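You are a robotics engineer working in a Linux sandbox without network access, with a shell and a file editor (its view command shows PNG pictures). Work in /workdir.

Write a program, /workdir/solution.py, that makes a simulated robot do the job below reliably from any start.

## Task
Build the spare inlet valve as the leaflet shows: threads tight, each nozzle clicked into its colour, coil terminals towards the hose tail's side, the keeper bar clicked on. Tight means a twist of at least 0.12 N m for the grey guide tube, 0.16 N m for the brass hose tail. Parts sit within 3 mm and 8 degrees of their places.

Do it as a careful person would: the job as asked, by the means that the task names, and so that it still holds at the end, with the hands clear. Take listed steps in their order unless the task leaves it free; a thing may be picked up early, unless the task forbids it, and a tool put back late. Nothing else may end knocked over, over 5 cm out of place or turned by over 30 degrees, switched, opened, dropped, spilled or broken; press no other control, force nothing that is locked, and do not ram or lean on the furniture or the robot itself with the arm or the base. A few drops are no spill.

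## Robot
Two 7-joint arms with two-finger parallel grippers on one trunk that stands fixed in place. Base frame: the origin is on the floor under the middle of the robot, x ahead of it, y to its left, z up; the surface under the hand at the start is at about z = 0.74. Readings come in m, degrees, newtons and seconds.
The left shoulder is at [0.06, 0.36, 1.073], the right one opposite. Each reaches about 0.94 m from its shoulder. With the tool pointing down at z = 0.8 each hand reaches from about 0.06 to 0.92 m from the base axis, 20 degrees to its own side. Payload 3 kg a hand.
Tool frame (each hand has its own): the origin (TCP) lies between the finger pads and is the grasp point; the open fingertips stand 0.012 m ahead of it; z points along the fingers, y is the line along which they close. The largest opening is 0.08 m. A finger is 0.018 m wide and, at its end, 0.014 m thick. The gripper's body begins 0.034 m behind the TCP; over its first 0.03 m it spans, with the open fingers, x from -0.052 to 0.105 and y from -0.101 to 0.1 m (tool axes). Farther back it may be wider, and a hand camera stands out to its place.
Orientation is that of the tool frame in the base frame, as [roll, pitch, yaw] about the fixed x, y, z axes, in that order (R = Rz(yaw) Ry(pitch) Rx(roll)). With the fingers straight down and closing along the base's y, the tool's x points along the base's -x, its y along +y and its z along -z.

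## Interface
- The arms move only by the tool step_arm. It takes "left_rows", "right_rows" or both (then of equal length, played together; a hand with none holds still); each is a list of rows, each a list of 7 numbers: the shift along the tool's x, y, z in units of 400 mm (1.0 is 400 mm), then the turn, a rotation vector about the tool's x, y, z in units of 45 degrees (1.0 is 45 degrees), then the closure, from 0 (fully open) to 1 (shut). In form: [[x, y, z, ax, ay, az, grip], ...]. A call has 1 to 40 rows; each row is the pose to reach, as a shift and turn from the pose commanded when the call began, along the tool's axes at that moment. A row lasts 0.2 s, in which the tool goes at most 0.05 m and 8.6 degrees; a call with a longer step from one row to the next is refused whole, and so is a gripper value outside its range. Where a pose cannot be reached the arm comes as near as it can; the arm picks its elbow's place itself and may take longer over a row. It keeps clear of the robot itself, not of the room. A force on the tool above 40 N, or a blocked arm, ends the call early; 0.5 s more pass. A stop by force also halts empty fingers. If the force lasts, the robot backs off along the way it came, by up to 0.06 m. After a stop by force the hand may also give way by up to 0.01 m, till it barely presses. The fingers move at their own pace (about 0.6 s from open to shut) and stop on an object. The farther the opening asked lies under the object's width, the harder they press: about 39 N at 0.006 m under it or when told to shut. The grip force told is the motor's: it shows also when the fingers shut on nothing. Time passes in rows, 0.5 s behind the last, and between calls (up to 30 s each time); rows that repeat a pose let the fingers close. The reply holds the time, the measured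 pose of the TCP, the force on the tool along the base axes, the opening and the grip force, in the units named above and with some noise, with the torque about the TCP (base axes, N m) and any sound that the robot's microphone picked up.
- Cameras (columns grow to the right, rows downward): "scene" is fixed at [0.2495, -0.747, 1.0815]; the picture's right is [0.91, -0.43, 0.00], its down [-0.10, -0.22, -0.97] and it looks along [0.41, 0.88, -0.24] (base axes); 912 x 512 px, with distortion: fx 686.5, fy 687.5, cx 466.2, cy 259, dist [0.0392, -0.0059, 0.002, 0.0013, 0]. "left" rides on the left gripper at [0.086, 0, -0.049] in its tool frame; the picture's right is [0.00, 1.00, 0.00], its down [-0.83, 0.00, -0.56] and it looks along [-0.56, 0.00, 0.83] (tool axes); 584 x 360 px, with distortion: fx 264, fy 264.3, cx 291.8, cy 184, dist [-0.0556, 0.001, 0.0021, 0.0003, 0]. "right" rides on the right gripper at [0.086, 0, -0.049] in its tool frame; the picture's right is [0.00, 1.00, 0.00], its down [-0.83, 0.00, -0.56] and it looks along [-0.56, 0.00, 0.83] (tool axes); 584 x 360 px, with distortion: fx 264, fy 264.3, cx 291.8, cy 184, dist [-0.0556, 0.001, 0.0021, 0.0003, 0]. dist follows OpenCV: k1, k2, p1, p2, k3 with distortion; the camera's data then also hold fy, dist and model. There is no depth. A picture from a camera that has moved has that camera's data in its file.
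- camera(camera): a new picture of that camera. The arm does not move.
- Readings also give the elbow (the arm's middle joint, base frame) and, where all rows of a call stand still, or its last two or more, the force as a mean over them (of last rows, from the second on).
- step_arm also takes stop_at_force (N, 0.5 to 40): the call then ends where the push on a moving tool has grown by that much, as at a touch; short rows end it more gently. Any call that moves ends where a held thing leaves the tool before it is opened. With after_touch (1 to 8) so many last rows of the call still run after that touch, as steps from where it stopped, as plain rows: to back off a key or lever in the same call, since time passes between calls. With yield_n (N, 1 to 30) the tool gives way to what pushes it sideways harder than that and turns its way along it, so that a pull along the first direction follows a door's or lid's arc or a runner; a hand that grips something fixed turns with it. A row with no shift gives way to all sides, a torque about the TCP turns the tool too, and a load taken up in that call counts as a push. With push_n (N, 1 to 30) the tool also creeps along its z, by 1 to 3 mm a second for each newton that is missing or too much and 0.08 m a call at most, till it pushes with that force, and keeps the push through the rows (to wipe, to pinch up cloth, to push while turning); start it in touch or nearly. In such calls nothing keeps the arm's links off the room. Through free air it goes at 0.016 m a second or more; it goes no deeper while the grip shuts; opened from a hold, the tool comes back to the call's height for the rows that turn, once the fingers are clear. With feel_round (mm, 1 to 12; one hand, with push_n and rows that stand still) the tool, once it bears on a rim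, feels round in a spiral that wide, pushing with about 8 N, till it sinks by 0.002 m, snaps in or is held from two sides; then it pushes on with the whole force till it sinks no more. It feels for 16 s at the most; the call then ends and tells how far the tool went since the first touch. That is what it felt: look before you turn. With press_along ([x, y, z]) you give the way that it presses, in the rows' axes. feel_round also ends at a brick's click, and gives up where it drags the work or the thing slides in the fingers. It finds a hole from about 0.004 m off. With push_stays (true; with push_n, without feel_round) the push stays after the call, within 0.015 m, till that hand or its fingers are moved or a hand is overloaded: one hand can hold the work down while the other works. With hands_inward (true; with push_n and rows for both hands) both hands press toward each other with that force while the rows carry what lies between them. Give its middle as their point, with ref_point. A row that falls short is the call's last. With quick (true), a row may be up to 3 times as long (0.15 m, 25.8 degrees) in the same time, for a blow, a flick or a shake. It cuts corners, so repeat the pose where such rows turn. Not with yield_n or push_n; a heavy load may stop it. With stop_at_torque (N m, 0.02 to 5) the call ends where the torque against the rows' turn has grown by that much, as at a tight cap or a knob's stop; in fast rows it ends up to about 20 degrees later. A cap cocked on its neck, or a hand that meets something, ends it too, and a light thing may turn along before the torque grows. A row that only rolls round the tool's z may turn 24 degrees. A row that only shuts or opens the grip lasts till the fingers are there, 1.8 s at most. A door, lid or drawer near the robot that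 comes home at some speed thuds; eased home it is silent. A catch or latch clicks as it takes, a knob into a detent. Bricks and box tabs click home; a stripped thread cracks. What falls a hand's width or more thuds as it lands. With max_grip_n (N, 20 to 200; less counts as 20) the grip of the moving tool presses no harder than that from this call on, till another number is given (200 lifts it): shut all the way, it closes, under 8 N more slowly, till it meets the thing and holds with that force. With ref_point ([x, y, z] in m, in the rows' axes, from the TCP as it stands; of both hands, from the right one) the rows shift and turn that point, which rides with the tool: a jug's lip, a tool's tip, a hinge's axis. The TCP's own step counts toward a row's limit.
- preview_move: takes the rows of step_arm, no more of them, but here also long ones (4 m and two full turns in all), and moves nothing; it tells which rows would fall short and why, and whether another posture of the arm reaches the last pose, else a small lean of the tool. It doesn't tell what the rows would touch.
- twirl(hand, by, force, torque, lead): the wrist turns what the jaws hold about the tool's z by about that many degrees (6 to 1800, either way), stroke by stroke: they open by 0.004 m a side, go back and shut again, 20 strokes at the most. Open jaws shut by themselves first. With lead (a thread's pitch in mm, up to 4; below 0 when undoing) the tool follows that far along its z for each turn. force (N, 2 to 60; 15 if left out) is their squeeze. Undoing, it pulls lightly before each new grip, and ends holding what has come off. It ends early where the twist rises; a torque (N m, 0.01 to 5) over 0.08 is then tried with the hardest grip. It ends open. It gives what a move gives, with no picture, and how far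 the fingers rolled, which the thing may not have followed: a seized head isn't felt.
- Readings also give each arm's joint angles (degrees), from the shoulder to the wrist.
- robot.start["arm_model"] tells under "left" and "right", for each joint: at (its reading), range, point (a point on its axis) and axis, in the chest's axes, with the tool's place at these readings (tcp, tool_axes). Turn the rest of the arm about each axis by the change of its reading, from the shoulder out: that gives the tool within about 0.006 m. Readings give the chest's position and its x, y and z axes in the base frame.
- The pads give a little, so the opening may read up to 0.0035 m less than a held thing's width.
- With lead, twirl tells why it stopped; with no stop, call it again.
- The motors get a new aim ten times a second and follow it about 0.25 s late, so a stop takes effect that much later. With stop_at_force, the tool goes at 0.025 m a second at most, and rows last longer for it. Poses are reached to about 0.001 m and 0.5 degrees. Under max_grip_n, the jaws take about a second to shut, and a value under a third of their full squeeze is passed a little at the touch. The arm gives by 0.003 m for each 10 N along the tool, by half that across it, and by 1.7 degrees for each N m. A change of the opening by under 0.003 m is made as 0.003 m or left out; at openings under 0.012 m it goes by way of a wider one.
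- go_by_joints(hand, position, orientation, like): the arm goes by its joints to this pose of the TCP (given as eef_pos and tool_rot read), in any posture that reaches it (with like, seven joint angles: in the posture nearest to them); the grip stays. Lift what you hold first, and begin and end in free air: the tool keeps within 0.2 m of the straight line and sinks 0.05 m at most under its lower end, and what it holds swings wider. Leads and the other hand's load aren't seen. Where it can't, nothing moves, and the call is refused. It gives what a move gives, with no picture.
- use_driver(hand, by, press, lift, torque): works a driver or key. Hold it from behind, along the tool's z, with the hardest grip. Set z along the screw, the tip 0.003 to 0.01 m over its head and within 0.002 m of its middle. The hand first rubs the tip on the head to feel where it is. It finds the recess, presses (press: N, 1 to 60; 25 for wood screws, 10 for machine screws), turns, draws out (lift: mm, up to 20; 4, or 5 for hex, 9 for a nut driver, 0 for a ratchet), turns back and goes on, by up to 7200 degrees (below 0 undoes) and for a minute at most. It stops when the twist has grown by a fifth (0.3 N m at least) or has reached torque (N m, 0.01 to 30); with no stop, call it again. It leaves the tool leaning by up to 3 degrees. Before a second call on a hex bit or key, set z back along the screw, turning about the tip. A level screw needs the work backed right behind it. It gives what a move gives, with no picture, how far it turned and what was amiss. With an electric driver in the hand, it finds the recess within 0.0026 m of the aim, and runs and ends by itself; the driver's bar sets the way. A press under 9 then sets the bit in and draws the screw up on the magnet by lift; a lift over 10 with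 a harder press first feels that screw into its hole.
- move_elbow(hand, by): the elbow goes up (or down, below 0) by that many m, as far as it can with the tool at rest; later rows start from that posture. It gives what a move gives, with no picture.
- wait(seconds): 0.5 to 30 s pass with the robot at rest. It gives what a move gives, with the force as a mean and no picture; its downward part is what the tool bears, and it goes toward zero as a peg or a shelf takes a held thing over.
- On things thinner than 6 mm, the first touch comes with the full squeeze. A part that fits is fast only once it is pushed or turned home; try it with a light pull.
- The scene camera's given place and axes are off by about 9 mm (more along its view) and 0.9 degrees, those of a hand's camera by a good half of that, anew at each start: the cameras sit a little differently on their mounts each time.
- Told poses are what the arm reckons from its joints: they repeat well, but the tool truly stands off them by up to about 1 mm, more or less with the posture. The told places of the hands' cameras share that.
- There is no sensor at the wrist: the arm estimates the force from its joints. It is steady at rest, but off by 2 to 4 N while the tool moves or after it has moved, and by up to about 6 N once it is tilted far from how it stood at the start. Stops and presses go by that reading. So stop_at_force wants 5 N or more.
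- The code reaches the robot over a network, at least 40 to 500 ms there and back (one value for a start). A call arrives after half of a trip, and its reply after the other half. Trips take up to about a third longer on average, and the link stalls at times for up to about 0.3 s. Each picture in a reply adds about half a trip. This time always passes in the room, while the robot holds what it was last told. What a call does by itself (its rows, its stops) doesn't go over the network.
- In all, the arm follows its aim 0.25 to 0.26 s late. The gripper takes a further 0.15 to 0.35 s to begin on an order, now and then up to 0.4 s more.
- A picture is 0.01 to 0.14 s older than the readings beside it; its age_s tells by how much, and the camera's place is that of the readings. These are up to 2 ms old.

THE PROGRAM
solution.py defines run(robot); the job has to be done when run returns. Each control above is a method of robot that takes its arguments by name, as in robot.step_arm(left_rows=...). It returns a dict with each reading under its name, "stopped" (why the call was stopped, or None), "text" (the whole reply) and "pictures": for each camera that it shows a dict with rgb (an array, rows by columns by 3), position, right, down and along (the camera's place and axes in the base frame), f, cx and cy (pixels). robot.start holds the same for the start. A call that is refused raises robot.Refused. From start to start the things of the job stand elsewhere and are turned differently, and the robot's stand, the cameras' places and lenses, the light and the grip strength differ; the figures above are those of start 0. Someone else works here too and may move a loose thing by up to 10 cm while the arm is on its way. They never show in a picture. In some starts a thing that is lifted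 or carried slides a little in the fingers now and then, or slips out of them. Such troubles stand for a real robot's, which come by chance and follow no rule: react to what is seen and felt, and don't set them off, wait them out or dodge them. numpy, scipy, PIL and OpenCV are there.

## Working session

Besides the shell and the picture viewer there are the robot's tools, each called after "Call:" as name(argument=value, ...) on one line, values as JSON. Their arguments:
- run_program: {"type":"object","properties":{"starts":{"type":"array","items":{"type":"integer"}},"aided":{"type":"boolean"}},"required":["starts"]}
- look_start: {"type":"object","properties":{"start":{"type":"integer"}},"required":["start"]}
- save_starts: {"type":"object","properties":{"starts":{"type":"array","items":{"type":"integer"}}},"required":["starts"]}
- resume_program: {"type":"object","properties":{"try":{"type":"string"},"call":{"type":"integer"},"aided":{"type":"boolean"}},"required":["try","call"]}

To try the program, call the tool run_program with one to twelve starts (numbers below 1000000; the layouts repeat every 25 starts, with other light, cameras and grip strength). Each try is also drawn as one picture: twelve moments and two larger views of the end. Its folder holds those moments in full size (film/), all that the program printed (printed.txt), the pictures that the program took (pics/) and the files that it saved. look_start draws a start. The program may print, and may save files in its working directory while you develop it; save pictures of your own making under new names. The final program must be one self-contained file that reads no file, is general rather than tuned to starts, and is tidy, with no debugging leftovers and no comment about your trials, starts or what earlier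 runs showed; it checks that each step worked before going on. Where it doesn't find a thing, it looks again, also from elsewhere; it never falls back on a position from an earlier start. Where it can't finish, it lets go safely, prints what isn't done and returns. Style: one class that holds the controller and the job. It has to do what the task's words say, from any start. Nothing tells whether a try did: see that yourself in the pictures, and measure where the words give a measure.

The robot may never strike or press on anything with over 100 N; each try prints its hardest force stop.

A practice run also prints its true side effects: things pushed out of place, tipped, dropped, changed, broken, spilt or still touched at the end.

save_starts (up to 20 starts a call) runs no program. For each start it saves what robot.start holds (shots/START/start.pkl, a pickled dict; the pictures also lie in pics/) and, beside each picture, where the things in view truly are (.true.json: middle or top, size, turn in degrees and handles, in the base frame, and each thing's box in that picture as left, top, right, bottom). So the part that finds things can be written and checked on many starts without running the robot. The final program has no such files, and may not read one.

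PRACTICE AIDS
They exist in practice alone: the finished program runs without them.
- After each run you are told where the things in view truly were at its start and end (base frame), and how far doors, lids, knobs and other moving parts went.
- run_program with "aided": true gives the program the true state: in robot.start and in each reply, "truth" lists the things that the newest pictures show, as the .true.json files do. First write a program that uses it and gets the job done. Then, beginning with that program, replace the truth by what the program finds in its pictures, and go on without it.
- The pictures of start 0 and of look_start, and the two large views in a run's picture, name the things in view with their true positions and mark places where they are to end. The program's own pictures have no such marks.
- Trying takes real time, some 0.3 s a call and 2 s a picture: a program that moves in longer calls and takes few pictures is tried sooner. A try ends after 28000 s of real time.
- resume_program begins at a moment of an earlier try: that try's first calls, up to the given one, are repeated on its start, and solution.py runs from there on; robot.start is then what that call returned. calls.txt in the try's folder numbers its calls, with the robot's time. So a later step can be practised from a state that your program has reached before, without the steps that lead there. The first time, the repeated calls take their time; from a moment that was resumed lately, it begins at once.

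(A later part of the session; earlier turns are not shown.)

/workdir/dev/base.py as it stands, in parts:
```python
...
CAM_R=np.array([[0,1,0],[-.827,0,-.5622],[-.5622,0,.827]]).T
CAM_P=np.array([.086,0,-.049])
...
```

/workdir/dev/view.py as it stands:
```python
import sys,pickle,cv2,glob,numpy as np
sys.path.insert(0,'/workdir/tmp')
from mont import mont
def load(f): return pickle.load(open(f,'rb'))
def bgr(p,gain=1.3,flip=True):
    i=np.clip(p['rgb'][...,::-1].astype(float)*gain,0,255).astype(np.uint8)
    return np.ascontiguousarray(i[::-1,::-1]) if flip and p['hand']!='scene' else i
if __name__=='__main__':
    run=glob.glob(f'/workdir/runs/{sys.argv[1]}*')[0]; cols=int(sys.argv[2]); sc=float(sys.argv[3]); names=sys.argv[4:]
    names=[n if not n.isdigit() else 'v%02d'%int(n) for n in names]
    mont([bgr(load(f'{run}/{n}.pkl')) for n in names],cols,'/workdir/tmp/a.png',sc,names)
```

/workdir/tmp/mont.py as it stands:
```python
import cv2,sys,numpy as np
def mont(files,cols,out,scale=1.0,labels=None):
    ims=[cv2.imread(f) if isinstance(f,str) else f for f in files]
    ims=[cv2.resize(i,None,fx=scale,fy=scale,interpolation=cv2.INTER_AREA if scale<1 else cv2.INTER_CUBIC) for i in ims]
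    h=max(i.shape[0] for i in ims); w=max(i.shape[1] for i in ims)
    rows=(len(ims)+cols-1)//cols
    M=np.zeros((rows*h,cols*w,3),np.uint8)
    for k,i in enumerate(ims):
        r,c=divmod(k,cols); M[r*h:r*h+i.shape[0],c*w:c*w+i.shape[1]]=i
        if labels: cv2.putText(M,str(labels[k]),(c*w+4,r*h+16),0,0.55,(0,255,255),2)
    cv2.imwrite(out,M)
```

Call:
run_program(starts=[0,1,27,3,4,5,6,7,8,9,10,11], aided=true)

```text
start 0: the program ran to its end; ended at 37 s after 27 calls; force stops 0; side effects: none; picture: runs/008_start0/film.png
truly, at the start (base frame, m): diaphragm plunger middle [0.752, 0.242, 0.764], turned -166.0 degrees; blue solenoid coil middle [0.616, -0.089, 0.766], turned -57.0 degrees; diaphragm plunger middle [0.549, -0.042, 0.764], turned -128.0 degrees; blue solenoid coil middle [0.718, -0.173, 0.766], turned -147.0 degrees; diaphragm plunger middle [0.546, 0.156, 0.764], turned 65.0 degrees; blue solenoid coil middle [0.697, -0.078, 0.766], turned 119.0 degrees; diaphragm plunger middle [0.686, 0.223, 0.764], turned -28.0 degrees; blue solenoid coil middle [0.626, -0.166, 0.766], turned -147.0 degrees; orange inlet strainer middle [0.551, 0.108, 0.765], turned 102.0 degrees; grey guide tube middle [0.588, 0.295, 0.779], turned -90.0 degrees; red flow nozzle middle [0.518, -0.157, 0.747], turned 83.0 degrees; grey guide tube middle [0.648, 0.295, 0.779], turned -90.0 degrees; yellow flow nozzle middle [0.758, -0.276, 0.747], turned -159.0 degrees; grey guide tube middle [0.708, 0.295, 0.779], turned -90.0 degrees; green flow nozzle middle [0.827, -0.212, 0.747], turned -19.0 degrees; grey guide tube middle [0.831, 0.36, 0.753], turned 0.0 degrees
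truly, at the end (base frame, m): diaphragm plunger middle [0.752, 0.242, 0.764], turned -166.0 degrees; blue solenoid coil middle [0.616, -0.089, 0.766], turned -57.0 degrees; diaphragm plunger middle [0.549, -0.042, 0.764], turned -128.0 degrees; blue solenoid coil middle [0.718, -0.173, 0.766], turned -147.0 degrees; diaphragm plunger middle [0.546, 0.156, 0.764], turned 65.0 degrees; blue solenoid coil middle [0.697, -0.078, 0.766], turned 119.0 degrees; diaphragm plunger middle [0.686, 0.223, 0.764], turned -28.0 degrees; blue solenoid coil middle [0.626, -0.166, 0.766], turned -147.0 degrees; orange inlet strainer middle [0.551, 0.108, 0.765], turned 102.0 degrees; grey guide tube middle [0.588, 0.295, 0.779], turned -90.0 degrees; red flow nozzle middle [0.518, -0.157, 0.747], turned 83.0 degrees; grey guide tube middle [0.648, 0.295, 0.779], turned -90.0 degrees; yellow flow nozzle middle [0.758, -0.276, 0.747], turned -159.0 degrees; grey guide tube middle [0.708, 0.295, 0.779], turned -90.0 degrees; green flow nozzle middle [0.827, -0.212, 0.747], turned -19.0 degrees; grey guide tube middle [0.831, 0.36, 0.753], turned 0.0 degrees

start 1: the program ran to its end; ended at 43 s after 27 calls; force stops 0; side effects: none; picture: runs/008_start1/film.png
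truly, at the start (base frame, m): diaphragm plunger middle [0.567, -0.053, 0.747], turned 78.0 degrees; blue solenoid coil middle [0.593, -0.284, 0.766], turned 71.0 degrees; diaphragm plunger middle [0.681, 0.03, 0.764], turned -139.0 degrees; blue solenoid coil middle [0.718, -0.176, 0.766], turned -2.0 degrees; diaphragm plunger middle [0.859, 0.14, 0.764], turned -146.0 degrees; blue solenoid coil middle [0.859, -0.284, 0.766], turned -64.0 degrees; diaphragm plunger middle [0.559, 0.081, 0.747], turned -48.0 degrees; blue solenoid coil middle [0.775, -0.177, 0.766], turned 176.0 degrees; orange inlet strainer middle [0.628, 0.081, 0.765], turned 121.0 degrees; grey guide tube middle [0.575, 0.263, 0.757], turned -76.0 degrees; red flow nozzle middle [0.733, -0.399, 0.747], turned -123.0 degrees; grey guide tube middle [0.698, 0.195, 0.779], turned -90.0 degrees; yellow flow nozzle middle [0.583, -0.334, 0.747], turned 5.0 degrees; grey guide tube middle [0.785, 0.213, 0.764], turned 30.0 degrees; green flow nozzle middle [0.888, -0.309, 0.747], turned -77.0 degrees; grey guide tube middle [0.845, 0.28, 0.758], turned -112.0 degrees
truly, at the end (base frame, m): diaphragm plunger middle [0.567, -0.053, 0.747], turned 78.0 degrees; blue solenoid coil middle [0.593, -0.284, 0.766], turned 71.0 degrees; diaphragm plunger middle [0.681, 0.03, 0.764], turned -139.0 degrees; blue solenoid coil middle [0.718, -0.176, 0.766], turned -2.0 degrees; diaphragm plunger middle [0.859, 0.14, 0.764], turned -146.0 degrees; blue solenoid coil middle [0.859, -0.284, 0.766], turned -64.0 degrees; diaphragm plunger middle [0.559, 0.081, 0.747], turned -48.0 degrees; blue solenoid coil middle [0.775, -0.177, 0.766], turned 176.0 degrees; orange inlet strainer middle [0.628, 0.081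, 0.765], turned 121.0 degrees; grey guide tube middle [0.575, 0.263, 0.757], turned -76.0 degrees; red flow nozzle middle [0.733, -0.399, 0.747], turned -123.0 degrees; grey guide tube middle [0.698, 0.195, 0.779], turned -90.0 degrees; yellow flow nozzle middle [0.583, -0.334, 0.747], turned 5.0 degrees; grey guide tube middle [0.785, 0.213, 0.764], turned 30.0 degrees; green flow nozzle middle [0.888, -0.309, 0.747], turned -77.0 degrees; grey guide tube middle [0.845, 0.28, 0.758], turned -112.0 degrees

start 27: the program ran to its end; ended at 37 s after 27 calls; force stops 0; side effects: none; picture: runs/008_start27/film.png
truly, at the start (base frame, m): diaphragm plunger middle [0.789, -0.084, 0.747], turned 134.0 degrees; blue solenoid coil middle [0.505, -0.223, 0.766], turned -55.0 degrees; diaphragm plunger middle [0.494, 0.13, 0.764], turned 148.0 degrees; blue solenoid coil middle [0.602, -0.232, 0.766], turned 6.0 degrees; diaphragm plunger middle [0.507, -0.113, 0.764], turned -85.0 degrees; blue solenoid coil middle [0.686, -0.187, 0.766], turned -123.0 degrees; diaphragm plunger middle [0.683, 0.257, 0.764], turned 70.0 degrees; blue solenoid coil middle [0.462, -0.052, 0.754], turned 92.0 degrees; orange inlet strainer middle [0.498, 0.017, 0.765], turned -114.0 degrees; grey guide tube middle [0.763, 0.08, 0.757], turned 50.0 degrees; red flow nozzle middle [0.775, -0.302, 0.747], turned -6.0 degrees; grey guide tube middle [0.598, 0.195, 0.779], turned -90.0 degrees; yellow flow nozzle middle [0.634, -0.366, 0.747], turned -62.0 degrees; grey guide tube middle [0.658, 0.195, 0.779], turned -90.0 degrees; green flow nozzle middle [0.678, -0.348, 0.758], turned 87.0 degrees; grey guide tube middle [0.806, 0.231, 0.753], turned 100.0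 degrees
truly, at the end (base frame, m): diaphragm plunger middle [0.789, -0.084, 0.747], turned 134.0 degrees; blue solenoid coil middle [0.505, -0.223, 0.766], turned -55.0 degrees; diaphragm plunger middle [0.494, 0.13, 0.764], turned 148.0 degrees; blue solenoid coil middle [0.602, -0.232, 0.766], turned 6.0 degrees; diaphragm plunger middle [0.507, -0.113, 0.764], turned -85.0 degrees; blue solenoid coil middle [0.686, -0.187, 0.766], turned -123.0 degrees; diaphragm plunger middle [0.683, 0.257, 0.764], turned 70.0 degrees; blue solenoid coil middle [0.462, -0.052, 0.754], turned 92.0 degrees; orange inlet strainer middle [0.498, 0.017, 0.765], turned -114.0 degrees; grey guide tube middle [0.763, 0.08, 0.757], turned 50.0 degrees; red flow nozzle middle [0.775, -0.302, 0.747], turned -6.0 degrees; grey guide tube middle [0.598, 0.195, 0.779], turned -90.0 degrees; yellow flow nozzle middle [0.634, -0.366, 0.747], turned -62.0 degrees; grey guide tube middle [0.658, 0.195, 0.779], turned -90.0 degrees; green flow nozzle middle [0.678, -0.348, 0.758], turned 87.0 degrees; grey guide tube middle [0.806, 0.231, 0.753], turned 100.0 degrees

start 3: the program ran to its end; ended at 38 s after 27 calls; force stops 0; side effects: none; picture: runs/008_start3/film.png
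truly, at the start (base frame, m): diaphragm plunger middle [0.534, 0.297, 0.764], turned 56.0 degrees; blue solenoid coil middle [0.515, -0.094, 0.766], turned 48.0 degrees; diaphragm plunger middle [0.598, 0.27, 0.764], turned -90.0 degrees; blue solenoid coil middle [0.677, -0.038, 0.766], turned 106.0 degrees; diaphragm plunger middle [0.796, 0.174, 0.747], turned 41.0 degrees; blue solenoid coil middle [0.47, -0.024, 0.758], turned 95.0 degrees; diaphragm plunger middle [0.725, 0.333, 0.764], turned -113.0 degrees; blue solenoid coil middle [0.764, -0.141, 0.766], turned -73.0 degrees; orange inlet strainer middle [0.566, 0.254, 0.765], turned 179.0 degrees; grey guide tube middle [0.503, 0.392, 0.758], turned 87.0 degrees; red flow nozzle middle [0.626, -0.186, 0.758], turned 167.0 degrees; grey guide tube middle [0.629, 0.429, 0.758], turned 99.0 degrees; yellow flow nozzle middle [0.711, -0.187, 0.758], turned -146.0 degrees; grey guide tube middle [0.658, 0.345, 0.779], turned -90.0 degrees; green flow nozzle middle [0.673, -0.216, 0.747], turned 124.0 degrees; grey guide tube middle [0.753, 0.371, 0.758], turned -98.0 degrees
truly, at the end (base frame, m): diaphragm plunger middle [0.534, 0.297, 0.764], turned 56.0 degrees; blue solenoid coil middle [0.515, -0.094, 0.766], turned 48.0 degrees; diaphragm plunger middle [0.598, 0.27, 0.764], turned -90.0 degrees; blue solenoid coil middle [0.677, -0.038, 0.766], turned 106.0 degrees; diaphragm plunger middle [0.796, 0.174, 0.747], turned 41.0 degrees; blue solenoid coil middle [0.47, -0.024, 0.758], turned 95.0 degrees; diaphragm plunger middle [0.725, 0.333, 0.764], turned -113.0 degrees; blue solenoid coil middle [0.764, -0.141, 0.766], turned -73.0 degrees; orange inlet strainer middle [0.566, 0.254, 0.765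], turned 179.0 degrees; grey guide tube middle [0.503, 0.392, 0.758], turned 87.0 degrees; red flow nozzle middle [0.626, -0.186, 0.758], turned 167.0 degrees; grey guide tube middle [0.629, 0.429, 0.758], turned 99.0 degrees; yellow flow nozzle middle [0.711, -0.187, 0.758], turned -146.0 degrees; grey guide tube middle [0.658, 0.345, 0.779], turned -90.0 degrees; green flow nozzle middle [0.673, -0.216, 0.747], turned 124.0 degrees; grey guide tube middle [0.753, 0.371, 0.758], turned -98.0 degrees

start 4: the program ran to its end; ended at 39 s after 27 calls; force stops 0; side effects: none; picture: runs/008_start4/film.png
truly, at the start (base frame, m): diaphragm plunger middle [0.654, 0.126, 0.764], turned -143.0 degrees; blue solenoid coil middle [0.522, -0.204, 0.766], turned -110.0 degrees; diaphragm plunger middle [0.722, 0.131, 0.764], turned 44.0 degrees; blue solenoid coil middle [0.621, -0.275, 0.766], turned 90.0 degrees; diaphragm plunger middle [0.457, 0.012, 0.747], turned -117.0 degrees; blue solenoid coil middle [0.762, -0.264, 0.766], turned -6.0 degrees; diaphragm plunger middle [0.76, 0.034, 0.764], turned 47.0 degrees; blue solenoid coil middle [0.738, -0.191, 0.766], turned 64.0 degrees; orange inlet strainer middle [0.501, 0.099, 0.765], turned -32.0 degrees; grey guide tube middle [0.538, 0.195, 0.779], turned -90.0 degrees; red flow nozzle middle [0.741, -0.379, 0.747], turned -107.0 degrees; grey guide tube middle [0.598, 0.195, 0.779], turned -90.0 degrees; yellow flow nozzle middle [0.716, -0.31, 0.758], turned -128.0 degrees; grey guide tube middle [0.614, 0.242, 0.764], turned 4.0 degrees; green flow nozzle middle [0.581, -0.37, 0.747], turned 144.0 degrees; grey guide tube middle [0.749, 0.326, 0.753], turned 155.0 degrees
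truly, at the end (base frame, m): diaphragm plunger middle [0.654, 0.126, 0.764], turned -143.0 degrees; blue solenoid coil middle [0.522, -0.204, 0.766], turned -110.0 degrees; diaphragm plunger middle [0.722, 0.131, 0.764], turned 44.0 degrees; blue solenoid coil middle [0.621, -0.275, 0.766], turned 90.0 degrees; diaphragm plunger middle [0.457, 0.012, 0.747], turned -117.0 degrees; blue solenoid coil middle [0.762, -0.264, 0.766], turned -6.0 degrees; diaphragm plunger middle [0.76, 0.034, 0.764], turned 47.0 degrees; blue solenoid coil middle [0.738, -0.191, 0.766], turned 64.0 degrees; orange inlet strainer middle [0.501, 0.099, 0.765], turned -32.0 degrees; grey guide tube middle [0.538, 0.195, 0.779], turned -90.0 degrees; red flow nozzle middle [0.741, -0.379, 0.747], turned -107.0 degrees; grey guide tube middle [0.598, 0.195, 0.779], turned -90.0 degrees; yellow flow nozzle middle [0.716, -0.31, 0.758], turned -128.0 degrees; grey guide tube middle [0.614, 0.242, 0.764], turned 4.0 degrees; green flow nozzle middle [0.581, -0.37, 0.747], turned 144.0 degrees; grey guide tube middle [0.749, 0.326, 0.753], turned 155.0 degrees

start 5: the program ran to its end; ended at 41 s after 27 calls; force stops 0; side effects: none; picture: runs/008_start5/film.png
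truly, at the start (base frame, m): diaphragm plunger middle [0.691, 0.179, 0.764], turned -64.0 degrees; blue solenoid coil middle [0.682, -0.129, 0.766], turned 111.0 degrees; diaphragm plunger middle [0.745, 0.193, 0.764], turned -40.0 degrees; blue solenoid coil middle [0.6, -0.222, 0.766], turned -163.0 degrees; diaphragm plunger middle [0.604, 0.071, 0.764], turned 23.0 degrees; blue solenoid coil middle [0.76, -0.155, 0.766], turned -90.0 degrees; diaphragm plunger middle [0.644, 0.241, 0.764], turned 93.0 degrees; blue solenoid coil middle [0.748, -0.209, 0.766], turned -112.0 degrees; orange inlet strainer middle [0.826, 0.225, 0.765], turned 8.0 degrees; grey guide tube middle [0.864, 0.046, 0.758], turned -63.0 degrees; red flow nozzle middle [0.613, -0.287, 0.758], turned 164.0 degrees; grey guide tube middle [0.694, 0.283, 0.764], turned 120.0 degrees; yellow flow nozzle middle [0.683, -0.319, 0.747], turned -143.0 degrees; grey guide tube middle [0.758, 0.245, 0.779], turned -90.0 degrees; green flow nozzle middle [0.792, -0.293, 0.758], turned 138.0 degrees; grey guide tube middle [0.927, 0.246, 0.753], turned 5.0 degrees
truly, at the end (base frame, m): diaphragm plunger middle [0.691, 0.179, 0.764], turned -64.0 degrees; blue solenoid coil middle [0.682, -0.129, 0.766], turned 111.0 degrees; diaphragm plunger middle [0.745, 0.193, 0.764], turned -40.0 degrees; blue solenoid coil middle [0.6, -0.222, 0.766], turned -163.0 degrees; diaphragm plunger middle [0.604, 0.071, 0.764], turned 23.0 degrees; blue solenoid coil middle [0.76, -0.155, 0.766], turned -90.0 degrees; diaphragm plunger middle [0.644, 0.241, 0.764], turned 93.0 degrees; blue solenoid coil middle [0.748, -0.209, 0.766], turned -112.0 degrees; orange inlet strainer middle [0.826, 0.225, 0.765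], turned 8.0 degrees; grey guide tube middle [0.864, 0.046, 0.758], turned -63.0 degrees; red flow nozzle middle [0.613, -0.287, 0.758], turned 164.0 degrees; grey guide tube middle [0.694, 0.283, 0.764], turned 120.0 degrees; yellow flow nozzle middle [0.683, -0.319, 0.747], turned -143.0 degrees; grey guide tube middle [0.758, 0.245, 0.779], turned -90.0 degrees; green flow nozzle middle [0.792, -0.293, 0.758], turned 138.0 degrees; grey guide tube middle [0.927, 0.246, 0.753], turned 5.0 degrees

start 6: the program ran to its end; ended at 44 s after 27 calls; force stops 0; side effects: none; picture: runs/008_start6/film.png
truly, at the start (base frame, m): diaphragm plunger middle [0.546, 0.309, 0.764], turned 174.0 degrees; blue solenoid coil middle [0.546, -0.094, 0.766], turned 149.0 degrees; diaphragm plunger middle [0.711, 0.236, 0.764], turned 47.0 degrees; blue solenoid coil middle [0.661, -0.079, 0.766], turned 118.0 degrees; diaphragm plunger middle [0.643, 0.284, 0.764], turned -139.0 degrees; blue solenoid coil middle [0.753, -0.138, 0.766], turned -45.0 degrees; diaphragm plunger middle [0.546, 0.199, 0.764], turned -111.0 degrees; blue solenoid coil middle [0.828, -0.037, 0.76], turned -164.0 degrees; orange inlet strainer middle [0.589, 0.284, 0.765], turned -56.0 degrees; grey guide tube middle [0.544, 0.149, 0.757], turned 120.0 degrees; red flow nozzle middle [0.736, -0.293, 0.747], turned -122.0 degrees; grey guide tube middle [0.685, 0.354, 0.764], turned -92.0 degrees; yellow flow nozzle middle [0.573, -0.246, 0.758], turned 88.0 degrees; grey guide tube middle [0.708, 0.295, 0.779], turned -90.0 degrees; green flow nozzle middle [0.608, -0.237, 0.758], turned 32.0 degrees; grey guide tube middle [0.868, 0.311, 0.753], turned -98.0 degrees
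truly, at the end (base frame, m): diaphragm plunger middle [0.546, 0.309, 0.764], turned 174.0 degrees; blue solenoid coil middle [0.546, -0.094, 0.766], turned 149.0 degrees; diaphragm plunger middle [0.711, 0.236, 0.764], turned 47.0 degrees; blue solenoid coil middle [0.661, -0.079, 0.766], turned 118.0 degrees; blue solenoid coil middle [0.753, -0.138, 0.766], turned -45.0 degrees; diaphragm plunger middle [0.546, 0.199, 0.764], turned -111.0 degrees; blue solenoid coil middle [0.828, -0.037, 0.76], turned -164.0 degrees; orange inlet strainer middle [0.589, 0.284, 0.765], turned -56.0 degrees; grey guide tube middle [0.544, 0.149, 0.757], turned 120.0 degrees; red flow nozzle middle [0.736, -0.293, 0.747], turned -122.0 degrees; grey guide tube middle [0.685, 0.354, 0.764], turned -92.0 degrees; yellow flow nozzle middle [0.573, -0.246, 0.758], turned 88.0 degrees; grey guide tube middle [0.708, 0.295, 0.779], turned -90.0 degrees; green flow nozzle middle [0.608, -0.237, 0.758], turned 32.0 degrees; grey guide tube middle [0.868, 0.311, 0.753], turned -98.0 degrees; blue flow nozzle middle [0.761, -0.228, 0.758], turned 92.0 degrees

start 7: the program ran to its end; ended at 45 s after 27 calls; force stops 0; side effects: none; picture: runs/008_start7/film.png
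truly, at the start (base frame, m): diaphragm plunger middle [0.648, 0.242, 0.764], turned -52.0 degrees; blue solenoid coil middle [0.557, -0.08, 0.766], turned -172.0 degrees; diaphragm plunger middle [0.754, 0.279, 0.764], turned 71.0 degrees; blue solenoid coil middle [0.65, -0.105, 0.766], turned -90.0 degrees; diaphragm plunger middle [0.708, 0.22, 0.764], turned -90.0 degrees; blue solenoid coil middle [0.525, 0.065, 0.758], turned 85.0 degrees; diaphragm plunger middle [0.841, 0.029, 0.747], turned -132.0 degrees; blue solenoid coil middle [0.787, -0.178, 0.766], turned -165.0 degrees; orange inlet strainer middle [0.807, 0.259, 0.765], turned 97.0 degrees; grey guide tube middle [0.547, 0.275, 0.758], turned 40.0 degrees; red flow nozzle middle [0.641, -0.264, 0.747], turned -47.0 degrees; grey guide tube middle [0.648, 0.295, 0.779], turned -90.0 degrees; yellow flow nozzle middle [0.568, -0.227, 0.758], turned -126.0 degrees; grey guide tube middle [0.692, 0.382, 0.757], turned 61.0 degrees; green flow nozzle middle [0.591, -0.274, 0.747], turned -139.0 degrees; grey guide tube middle [0.796, 0.437, 0.753], turned 98.0 degrees
truly, at the end (base frame, m): diaphragm plunger middle [0.648, 0.242, 0.764], turned -52.0 degrees; blue solenoid coil middle [0.557, -0.08, 0.766], turned -172.0 degrees; diaphragm plunger middle [0.754, 0.279, 0.764], turned 71.0 degrees; blue solenoid coil middle [0.65, -0.105, 0.766], turned -90.0 degrees; diaphragm plunger middle [0.708, 0.22, 0.764], turned -90.0 degrees; blue solenoid coil middle [0.525, 0.065, 0.758], turned 85.0 degrees; diaphragm plunger middle [0.841, 0.029, 0.747], turned -132.0 degrees; blue solenoid coil middle [0.787, -0.178, 0.766], turned -165.0 degrees; orange inlet strainer middle [0.807, 0.259,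 0.765], turned 97.0 degrees; grey guide tube middle [0.547, 0.275, 0.758], turned 40.0 degrees; red flow nozzle middle [0.641, -0.264, 0.747], turned -47.0 degrees; grey guide tube middle [0.648, 0.295, 0.779], turned -90.0 degrees; yellow flow nozzle middle [0.568, -0.227, 0.758], turned -126.0 degrees; grey guide tube middle [0.692, 0.382, 0.757], turned 61.0 degrees; green flow nozzle middle [0.591, -0.274, 0.747], turned -139.0 degrees; grey guide tube middle [0.796, 0.437, 0.753], turned 98.0 degrees

start 8: the program ran to its end; ended at 40 s after 27 calls; force stops 0; side effects: none; picture: runs/008_start8/film.png
truly, at the start (base frame, m): diaphragm plunger middle [0.468, 0.03, 0.747], turned -102.0 degrees; blue solenoid coil middle [0.467, -0.145, 0.754], turned 95.0 degrees; diaphragm plunger middle [0.761, 0.122, 0.764], turned 173.0 degrees; blue solenoid coil middle [0.6, -0.055, 0.766], turned -90.0 degrees; diaphragm plunger middle [0.758, 0.183, 0.764], turned 71.0 degrees; blue solenoid coil middle [0.762, -0.057, 0.766], turned -18.0 degrees; diaphragm plunger middle [0.517, 0.228, 0.764], turned 115.0 degrees; blue solenoid coil middle [0.757, 0.016, 0.766], turned 174.0 degrees; orange inlet strainer middle [0.645, 0.296, 0.765], turned 8.0 degrees; grey guide tube middle [0.5, 0.36, 0.764], turned 89.0 degrees; red flow nozzle middle [0.537, -0.22, 0.747], turned -80.0 degrees; grey guide tube middle [0.598, 0.345, 0.779], turned -90.0 degrees; yellow flow nozzle middle [0.558, -0.181, 0.758], turned 160.0 degrees; grey guide tube middle [0.628, 0.408, 0.758], turned -90.0 degrees; green flow nozzle middle [0.614, -0.23, 0.747], turned -167.0 degrees; grey guide tube middle [0.756, 0.442, 0.753], turned 124.0 degrees
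truly, at the end (base frame, m): diaphragm plunger middle [0.468, 0.03, 0.747], turned -102.0 degrees; blue solenoid coil middle [0.467, -0.145, 0.754], turned 95.0 degrees; diaphragm plunger middle [0.761, 0.122, 0.764], turned 173.0 degrees; blue solenoid coil middle [0.6, -0.055, 0.766], turned -90.0 degrees; diaphragm plunger middle [0.758, 0.183, 0.764], turned 71.0 degrees; blue solenoid coil middle [0.762, -0.057, 0.766], turned -18.0 degrees; diaphragm plunger middle [0.517, 0.228, 0.764], turned 115.0 degrees; blue solenoid coil middle [0.757, 0.016, 0.766], turned 174.0 degrees; orange inlet strainer middle [0.645, 0.296, 0.765], turned 8.0 degrees; grey guide tube middle [0.5, 0.36, 0.764], turned 89.0 degrees; red flow nozzle middle [0.537, -0.22, 0.747], turned -80.0 degrees; grey guide tube middle [0.598, 0.345, 0.779], turned -90.0 degrees; yellow flow nozzle middle [0.558, -0.181, 0.758], turned 160.0 degrees; grey guide tube middle [0.628, 0.408, 0.758], turned -90.0 degrees; green flow nozzle middle [0.614, -0.23, 0.747], turned -167.0 degrees; grey guide tube middle [0.756, 0.442, 0.753], turned 124.0 degrees

start 9: the program ran to its end; ended at 42 s after 27 calls; force stops 0; side effects: none; picture: runs/008_start9/film.png
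truly, at the start (base frame, m): diaphragm plunger middle [0.688, 0.301, 0.747], turned 125.0 degrees; blue solenoid coil middle [0.529, -0.168, 0.761], turned -15.0 degrees; diaphragm plunger middle [0.81, 0.147, 0.764], turned -70.0 degrees; blue solenoid coil middle [0.605, -0.225, 0.766], turned 20.0 degrees; diaphragm plunger middle [0.811, -0.081, 0.764], turned 91.0 degrees; blue solenoid coil middle [0.71, -0.205, 0.766], turned -90.0 degrees; diaphragm plunger middle [0.553, 0.039, 0.764], turned -124.0 degrees; blue solenoid coil middle [0.805, -0.232, 0.766], turned -71.0 degrees; orange inlet strainer middle [0.606, 0.153, 0.765], turned -168.0 degrees; grey guide tube middle [0.541, 0.161, 0.757], turned -136.0 degrees; red flow nozzle middle [0.608, -0.349, 0.758], turned 175.0 degrees; grey guide tube middle [0.648, 0.195, 0.779], turned -90.0 degrees; yellow flow nozzle middle [0.53, -0.334, 0.747], turned -129.0 degrees; grey guide tube middle [0.708, 0.195, 0.779], turned -90.0 degrees; green flow nozzle middle [0.552, -0.374, 0.747], turned -118.0 degrees; grey guide tube middle [0.794, 0.299, 0.753], turned 21.0 degrees
truly, at the end (base frame, m): diaphragm plunger middle [0.688, 0.301, 0.747], turned 125.0 degrees; blue solenoid coil middle [0.529, -0.168, 0.761], turned -15.0 degrees; diaphragm plunger middle [0.81, 0.147, 0.764], turned -70.0 degrees; blue solenoid coil middle [0.605, -0.225, 0.766], turned 20.0 degrees; diaphragm plunger middle [0.811, -0.081, 0.764], turned 91.0 degrees; blue solenoid coil middle [0.71, -0.205, 0.766], turned -90.0 degrees; diaphragm plunger middle [0.553, 0.039, 0.764], turned -124.0 degrees; blue solenoid coil middle [0.805, -0.232, 0.766], turned -71.0 degrees; orange inlet strainer middle [0.606, 0.153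, 0.765], turned -168.0 degrees; grey guide tube middle [0.541, 0.161, 0.757], turned -136.0 degrees; red flow nozzle middle [0.608, -0.349, 0.758], turned 175.0 degrees; grey guide tube middle [0.648, 0.195, 0.779], turned -90.0 degrees; yellow flow nozzle middle [0.53, -0.334, 0.747], turned -129.0 degrees; grey guide tube middle [0.708, 0.195, 0.779], turned -90.0 degrees; green flow nozzle middle [0.552, -0.374, 0.747], turned -118.0 degrees; grey guide tube middle [0.794, 0.299, 0.753], turned 21.0 degrees

start 10: the program ran to its end; ended at 41 s after 27 calls; force stops 0; side effects: none; picture: runs/008_start10/film.png
truly, at the start (base frame, m): diaphragm plunger middle [0.466, 0.302, 0.747], turned 103.0 degrees; blue solenoid coil middle [0.5, -0.085, 0.766], turned 164.0 degrees; diaphragm plunger middle [0.699, 0.269, 0.764], turned 53.0 degrees; blue solenoid coil middle [0.461, 0.101, 0.754], turned 90.0 degrees; diaphragm plunger middle [0.757, 0.025, 0.764], turned -22.0 degrees; blue solenoid coil middle [0.617, -0.054, 0.766], turned 164.0 degrees; diaphragm plunger middle [0.758, 0.117, 0.764], turned -6.0 degrees; blue solenoid coil middle [0.731, -0.135, 0.766], turned 29.0 degrees; orange inlet strainer middle [0.645, 0.272, 0.765], turned -27.0 degrees; grey guide tube middle [0.786, 0.237, 0.753], turned 115.0 degrees; red flow nozzle middle [0.603, -0.223, 0.747], turned -49.0 degrees; grey guide tube middle [0.598, 0.345, 0.779], turned -90.0 degrees; yellow flow nozzle middle [0.703, -0.227, 0.747], turned -58.0 degrees; grey guide tube middle [0.658, 0.345, 0.779], turned -90.0 degrees; green flow nozzle middle [0.786, -0.157, 0.747], turned -20.0 degrees; grey guide tube middle [0.726, 0.449, 0.753], turned -163.0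 degrees
truly, at the end (base frame, m): diaphragm plunger middle [0.466, 0.302, 0.747], turned 103.0 degrees; blue solenoid coil middle [0.5, -0.085, 0.766], turned 164.0 degrees; diaphragm plunger middle [0.699, 0.269, 0.764], turned 53.0 degrees; blue solenoid coil middle [0.461, 0.101, 0.754], turned 90.0 degrees; diaphragm plunger middle [0.757, 0.025, 0.764], turned -22.0 degrees; blue solenoid coil middle [0.617, -0.054, 0.766], turned 164.0 degrees; diaphragm plunger middle [0.758, 0.117, 0.764], turned -6.0 degrees; blue solenoid coil middle [0.731, -0.135, 0.766], turned 29.0 degrees; orange inlet strainer middle [0.645, 0.272, 0.765], turned -27.0 degrees; grey guide tube middle [0.786, 0.237, 0.753], turned 115.0 degrees; red flow nozzle middle [0.603, -0.223, 0.747], turned -49.0 degrees; grey guide tube middle [0.598, 0.345, 0.779], turned -90.0 degrees; yellow flow nozzle middle [0.703, -0.227, 0.747], turned -58.0 degrees; grey guide tube middle [0.658, 0.345, 0.779], turned -90.0 degrees; green flow nozzle middle [0.786, -0.157, 0.747], turned -20.0 degrees; grey guide tube middle [0.726, 0.449, 0.753], turned -163.0 degrees

start 11: the program ran to its end; ended at 42 s after 27 calls; force stops 0; side effects: none; picture: runs/008_start11/film.png
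truly, at the start (base frame, m): diaphragm plunger middle [0.792, 0.305, 0.764], turned -28.0 degrees; blue solenoid coil middle [0.659, -0.183, 0.766], turned 53.0 degrees; diaphragm plunger middle [0.858, 0.117, 0.764], turned 32.0 degrees; blue solenoid coil middle [0.599, -0.047, 0.766], turned -178.0 degrees; diaphragm plunger middle [0.785, 0.197, 0.764], turned -14.0 degrees; blue solenoid coil middle [0.76, -0.155, 0.766], turned -90.0 degrees; diaphragm plunger middle [0.838, 0.176, 0.764], turned 25.0 degrees; blue solenoid coil middle [0.867, -0.162, 0.766], turned -66.0 degrees; orange inlet strainer middle [0.71, 0.24, 0.765], turned -139.0 degrees; grey guide tube middle [0.625, 0.193, 0.764], turned 139.0 degrees; red flow nozzle middle [0.877, -0.257, 0.747], turned -43.0 degrees; grey guide tube middle [0.726, 0.324, 0.758], turned 92.0 degrees; yellow flow nozzle middle [0.78, -0.313, 0.747], turned 85.0 degrees; grey guide tube middle [0.758, 0.245, 0.779], turned -90.0 degrees; green flow nozzle middle [0.69, -0.283, 0.758], turned 33.0 degrees; grey guide tube middle [0.874, 0.288, 0.758], turned 140.0 degrees
truly, at the end (base frame, m): diaphragm plunger middle [0.792, 0.305, 0.764], turned -28.0 degrees; blue solenoid coil middle [0.659, -0.183, 0.766], turned 53.0 degrees; diaphragm plunger middle [0.858, 0.117, 0.764], turned 32.0 degrees; blue solenoid coil middle [0.599, -0.047, 0.766], turned -178.0 degrees; diaphragm plunger middle [0.785, 0.197, 0.764], turned -14.0 degrees; blue solenoid coil middle [0.76, -0.155, 0.766], turned -90.0 degrees; diaphragm plunger middle [0.838, 0.176, 0.764], turned 25.0 degrees; blue solenoid coil middle [0.867, -0.162, 0.766], turned -66.0 degrees; orange inlet strainer middle [0.71, 0.24, 0.765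], turned -139.0 degrees; grey guide tube middle [0.625, 0.193, 0.764], turned 139.0 degrees; red flow nozzle middle [0.877, -0.257, 0.747], turned -43.0 degrees; grey guide tube middle [0.726, 0.324, 0.758], turned 92.0 degrees; yellow flow nozzle middle [0.78, -0.313, 0.747], turned 85.0 degrees; grey guide tube middle [0.758, 0.245, 0.779], turned -90.0 degrees; green flow nozzle middle [0.69, -0.283, 0.758], turned 33.0 degrees; grey guide tube middle [0.874, 0.288, 0.758], turned 140.0 degrees
```

```bash
cd /workdir
python3 dev/view.py 008_start5 4 0.8 1 3 5 7 2 4 6 8 9 10 11 12 13 14 && python3 - <<'E'
import pickle,glob
for k in [0,1,27,3,4,5,6,7,8,9,10,11]:
    T={}
    for f in sorted(glob.glob(f'runs/008_start{k}/v*.pkl')):
        for t in pickle.load(open(f,'rb'))['truth']:
            if not any(w in t['name'] for w in('coil','plunger','tube','strainer','red','yellow','green')): T[t['name']]=t
    print(k,[(n,t['centre'],t['yaw'],t['tilt']) for n,t in T.items()])
E
```

```text
0 []
1 []
27 []
3 [('blue flow nozzle', [0.561, -0.246, 0.747], -143.0, 90)]
4 []
5 []
6 []
7 []
8 []
9 [('blue flow nozzle', [0.692, -0.326, 0.758], 79.0, 90)]
10 []
11 []
```

View /workdir/tmp/a.png

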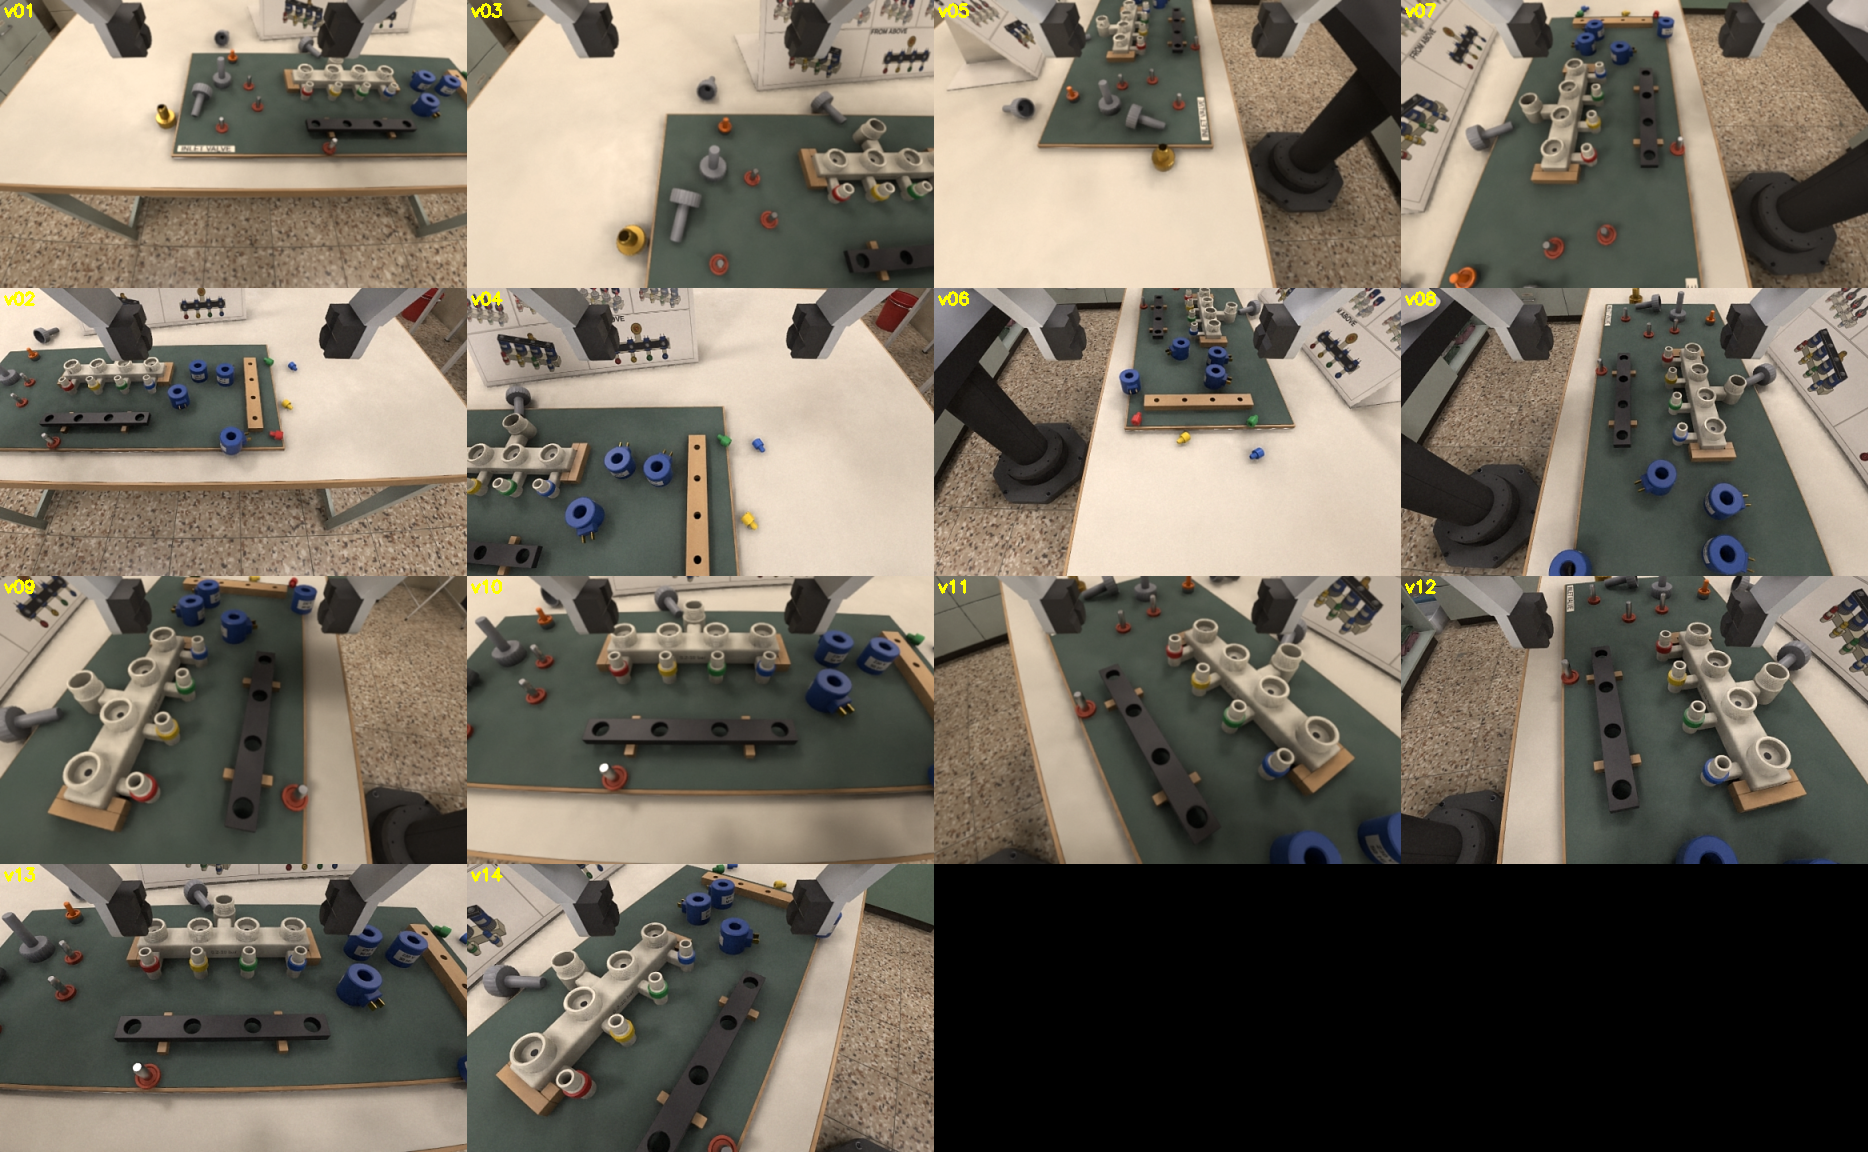

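```bash
cd /workdir
python3 - <<'E'
import sys; sys.path.insert(0,'dev')
from base import *
import glob
for k in [0,1,27,3,4,5,6,7,8,9,10,11]:
    V=[pickle.load(open(f,'rb')) for f in sorted(glob.glob(f'runs/008_start{k}/v*.pkl'))]
    for h in('left','right'):
        W=[];O=[]
        for v in V:
            if v['hand']!=h: continue
            R=np.array([v['right'],v['down'],v['along']]).T@CAM_R.T
            O.append((v['position']-R@CAM_P-v['tcp'])*1e3)
            a=v['rgb'][:250].reshape(-1,3).astype(float); s=a.sum(1); W.append(a[(s>np.percentile(s,85))&(s<=np.percentile(s,98))].mean(0))
        W=np.array(W); 
        print(k,h[0],np.mean(O,0).round(2),np.std(O,0).round(2),W[:,1].round().astype(int),(W[:,0]/W[:,1]).round(2)[[0,1,3,5]],(W[:,2]/W[:,1]).round(2)[[0,1,3,5]])
print({k:v for k,v in V[0].items() if k not in('rgb','truth')})
E
```

```text
0 l [ 1.43  0.38 -0.05] [0.12 0.17 0.1 ] [163 173 178 133 145  85 158] [0.97 0.97 0.97 0.99] [1.   1.   1.   0.94]
0 r [ 0.34 -0.91  0.36] [0.1  0.15 0.13] [152 167 167 144 144  98 130] [0.93 0.93 0.94 0.98] [1.03 1.03 1.03 0.98]
1 l [-1.5   0.03  0.03] [0.15 0.18 0.2 ] [157 157 153 142 118 122 118] [1.08 1.08 1.08 1.08] [0.91 0.92 0.91 0.91]
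1 r [-0.41  0.83  0.51] [0.1  0.16 0.13] [134 153 154 139 140 140 131] [1.11 1.11 1.12 1.11] [0.92 0.92 0.92 0.92]
27 l [ 0.06 -0.59 -3.59] [1.08 1.59 0.08] [140 132 130 117 118  73 107] [1.03 1.03 1.04 1.02] [0.93 0.93 0.92 0.91]
27 r [-0.02  0.79  0.29] [0.17 0.15 0.23] [158 148 163 143 148 103 157] [1.1  1.1  1.11 1.12] [0.9  0.9  0.9  0.88]
3 l [-1.29  0.47 -0.08] [0.2  0.18 0.2 ] [160 157 167 131 153 115 139] [1.02 1.03 1.03 1.05] [0.98 0.98 0.98 0.95]
3 r [-0.09  1.01  0.34] [0.1  0.21 0.17] [138 146 144 139 139 117 127] [1.01 1.01 1.02 1.07] [1.01 1.01 1.01 0.94]
4 l [ 0.16 -1.27 -0.15] [0.12 0.17 0.3 ] [202 192 191 172 160 114 146] [1.04 1.04 1.04 1.05] [0.9  0.9  0.9  0.86]
4 r [-0.83 -0.44  0.4 ] [0.23 0.17 0.2 ] [154 161 175 140 168 127 173] [1.04 1.04 1.05 1.05] [0.91 0.91 0.91 0.87]
5 l [-1.02  0.12 -0.02] [0.13 0.18 0.19] [171 173 173 150 131 142 137] [1.09 1.09 1.09 1.09] [0.89 0.89 0.88 0.88]
5 r [-0.19  0.84  0.52] [0.17 0.14 0.22] [164 168 177 147 145 134 144] [1.08 1.07 1.08 1.08] [0.91 0.91 0.91 0.91]
6 l [0.69 0.75 0.01] [0.23 0.2  0.14] [160 146 140 138 134  93 132] [0.99 0.99 0.99 1.05] [1.   1.   1.   0.93]
6 r [ 0.61 -0.43  0.32] [0.15 0.19 0.26] [169 186 181 146 156  94 154] [1.   1.   1.   1.02] [0.99 1.   1.   1.  ]
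7 l [-0.17  1.09  0.01] [0.25 0.26 0.1 ] [148 147 156 144 124  81 127] [1.06 1.06 1.07 1.09] [0.9  0.9  0.89 0.85]
7 r [0.78 0.44 0.34] [0.21 0.14 0.08] [161 151 157 134 128  86 127] [1.02 1.02 1.03 1.06] [0.9 0.9 0.9 0.9]
8 l [-0.47 -0.8  -0.05] [0.2  0.14 0.16] [174 172 191 160 145 125 155] [1.02 1.02 1.02 1.03] [0.93 0.93 0.93 0.9 ]
8 r [-0.73  0.03  0.22] [0.11 0.2  0.16] [145 137 148 131 133 109 132] [1.02 1.02 1.02 1.06] [0.95 0.95 0.94 0.89]
9 l [-0.19 -1.08 -0.04] [0.12 0.15 0.21] [161 183 173 151 158  93 152] [0.98 0.98 0.98 0.96] [0.99 0.99 0.99 0.98]
9 r [-1.11  0.15  0.4 ] [0.15 0.25 0.3 ] [162 163 177 142 162  88 161] [1.03 1.03 1.03 1.03] [0.95 0.95 0.95 0.93]
10 l [-0.91 -0.24 -0.11] [0.16 0.18 0.15] [140 148 153 139 134 100 134] [1.03 1.03 1.03 1.04] [0.97 0.97 0.97 0.93]
10 r [-0.33  0.53  0.22] [0.18 0.14 0.11] [155 148 144 136 130 108 115] [1.04 1.04 1.04 1.09] [0.94 0.94 0.93 0.88]
11 l [ 0.85  0.7  -0.08] [0.14 0.19 0.17] [186 192 206 182 178 161 164] [1.   1.   1.   0.99] [0.97 0.97 0.97 0.97]
11 r [ 0.48 -0.48  0.41] [0.18 0.18 0.13] [184 167 179 165 148 156 159] [1.02 1.02 1.02 1.02] [0.96 0.96 0.96 0.96]
{'position': array([0.4352, 0.2211, 1.0392]), 'right': array([-0.001 ,  1.    ,  0.0012]), 'down': array([8.277e-01, 2.000e-04, 5.613e-01]), 'along': array([ 0.5613,  0.0014, -0.8277]), 'f': 264.0, 'cx': 291.8, 'cy': 184.0, 'fy': 264.3, 'dist': array([-0.0556,  0.001 ,  0.0021,  0.0003,  0.    ]), 'model': 'radial', 'age_s': 0.016, 'hand': 'left', 'tcp': array([0.5203, 0.2206, 0.9901]), 'R': array([[-1.00000000e+00, -1.22464680e-16,  1.49975978e-32],
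       [-1.22464680e-16,  1.00000000e+00, -1.22464680e-16],
       [ 0.00000000e+00, -1.22464680e-16, -1.00000000e+00]]), 'w': 0.08}
```

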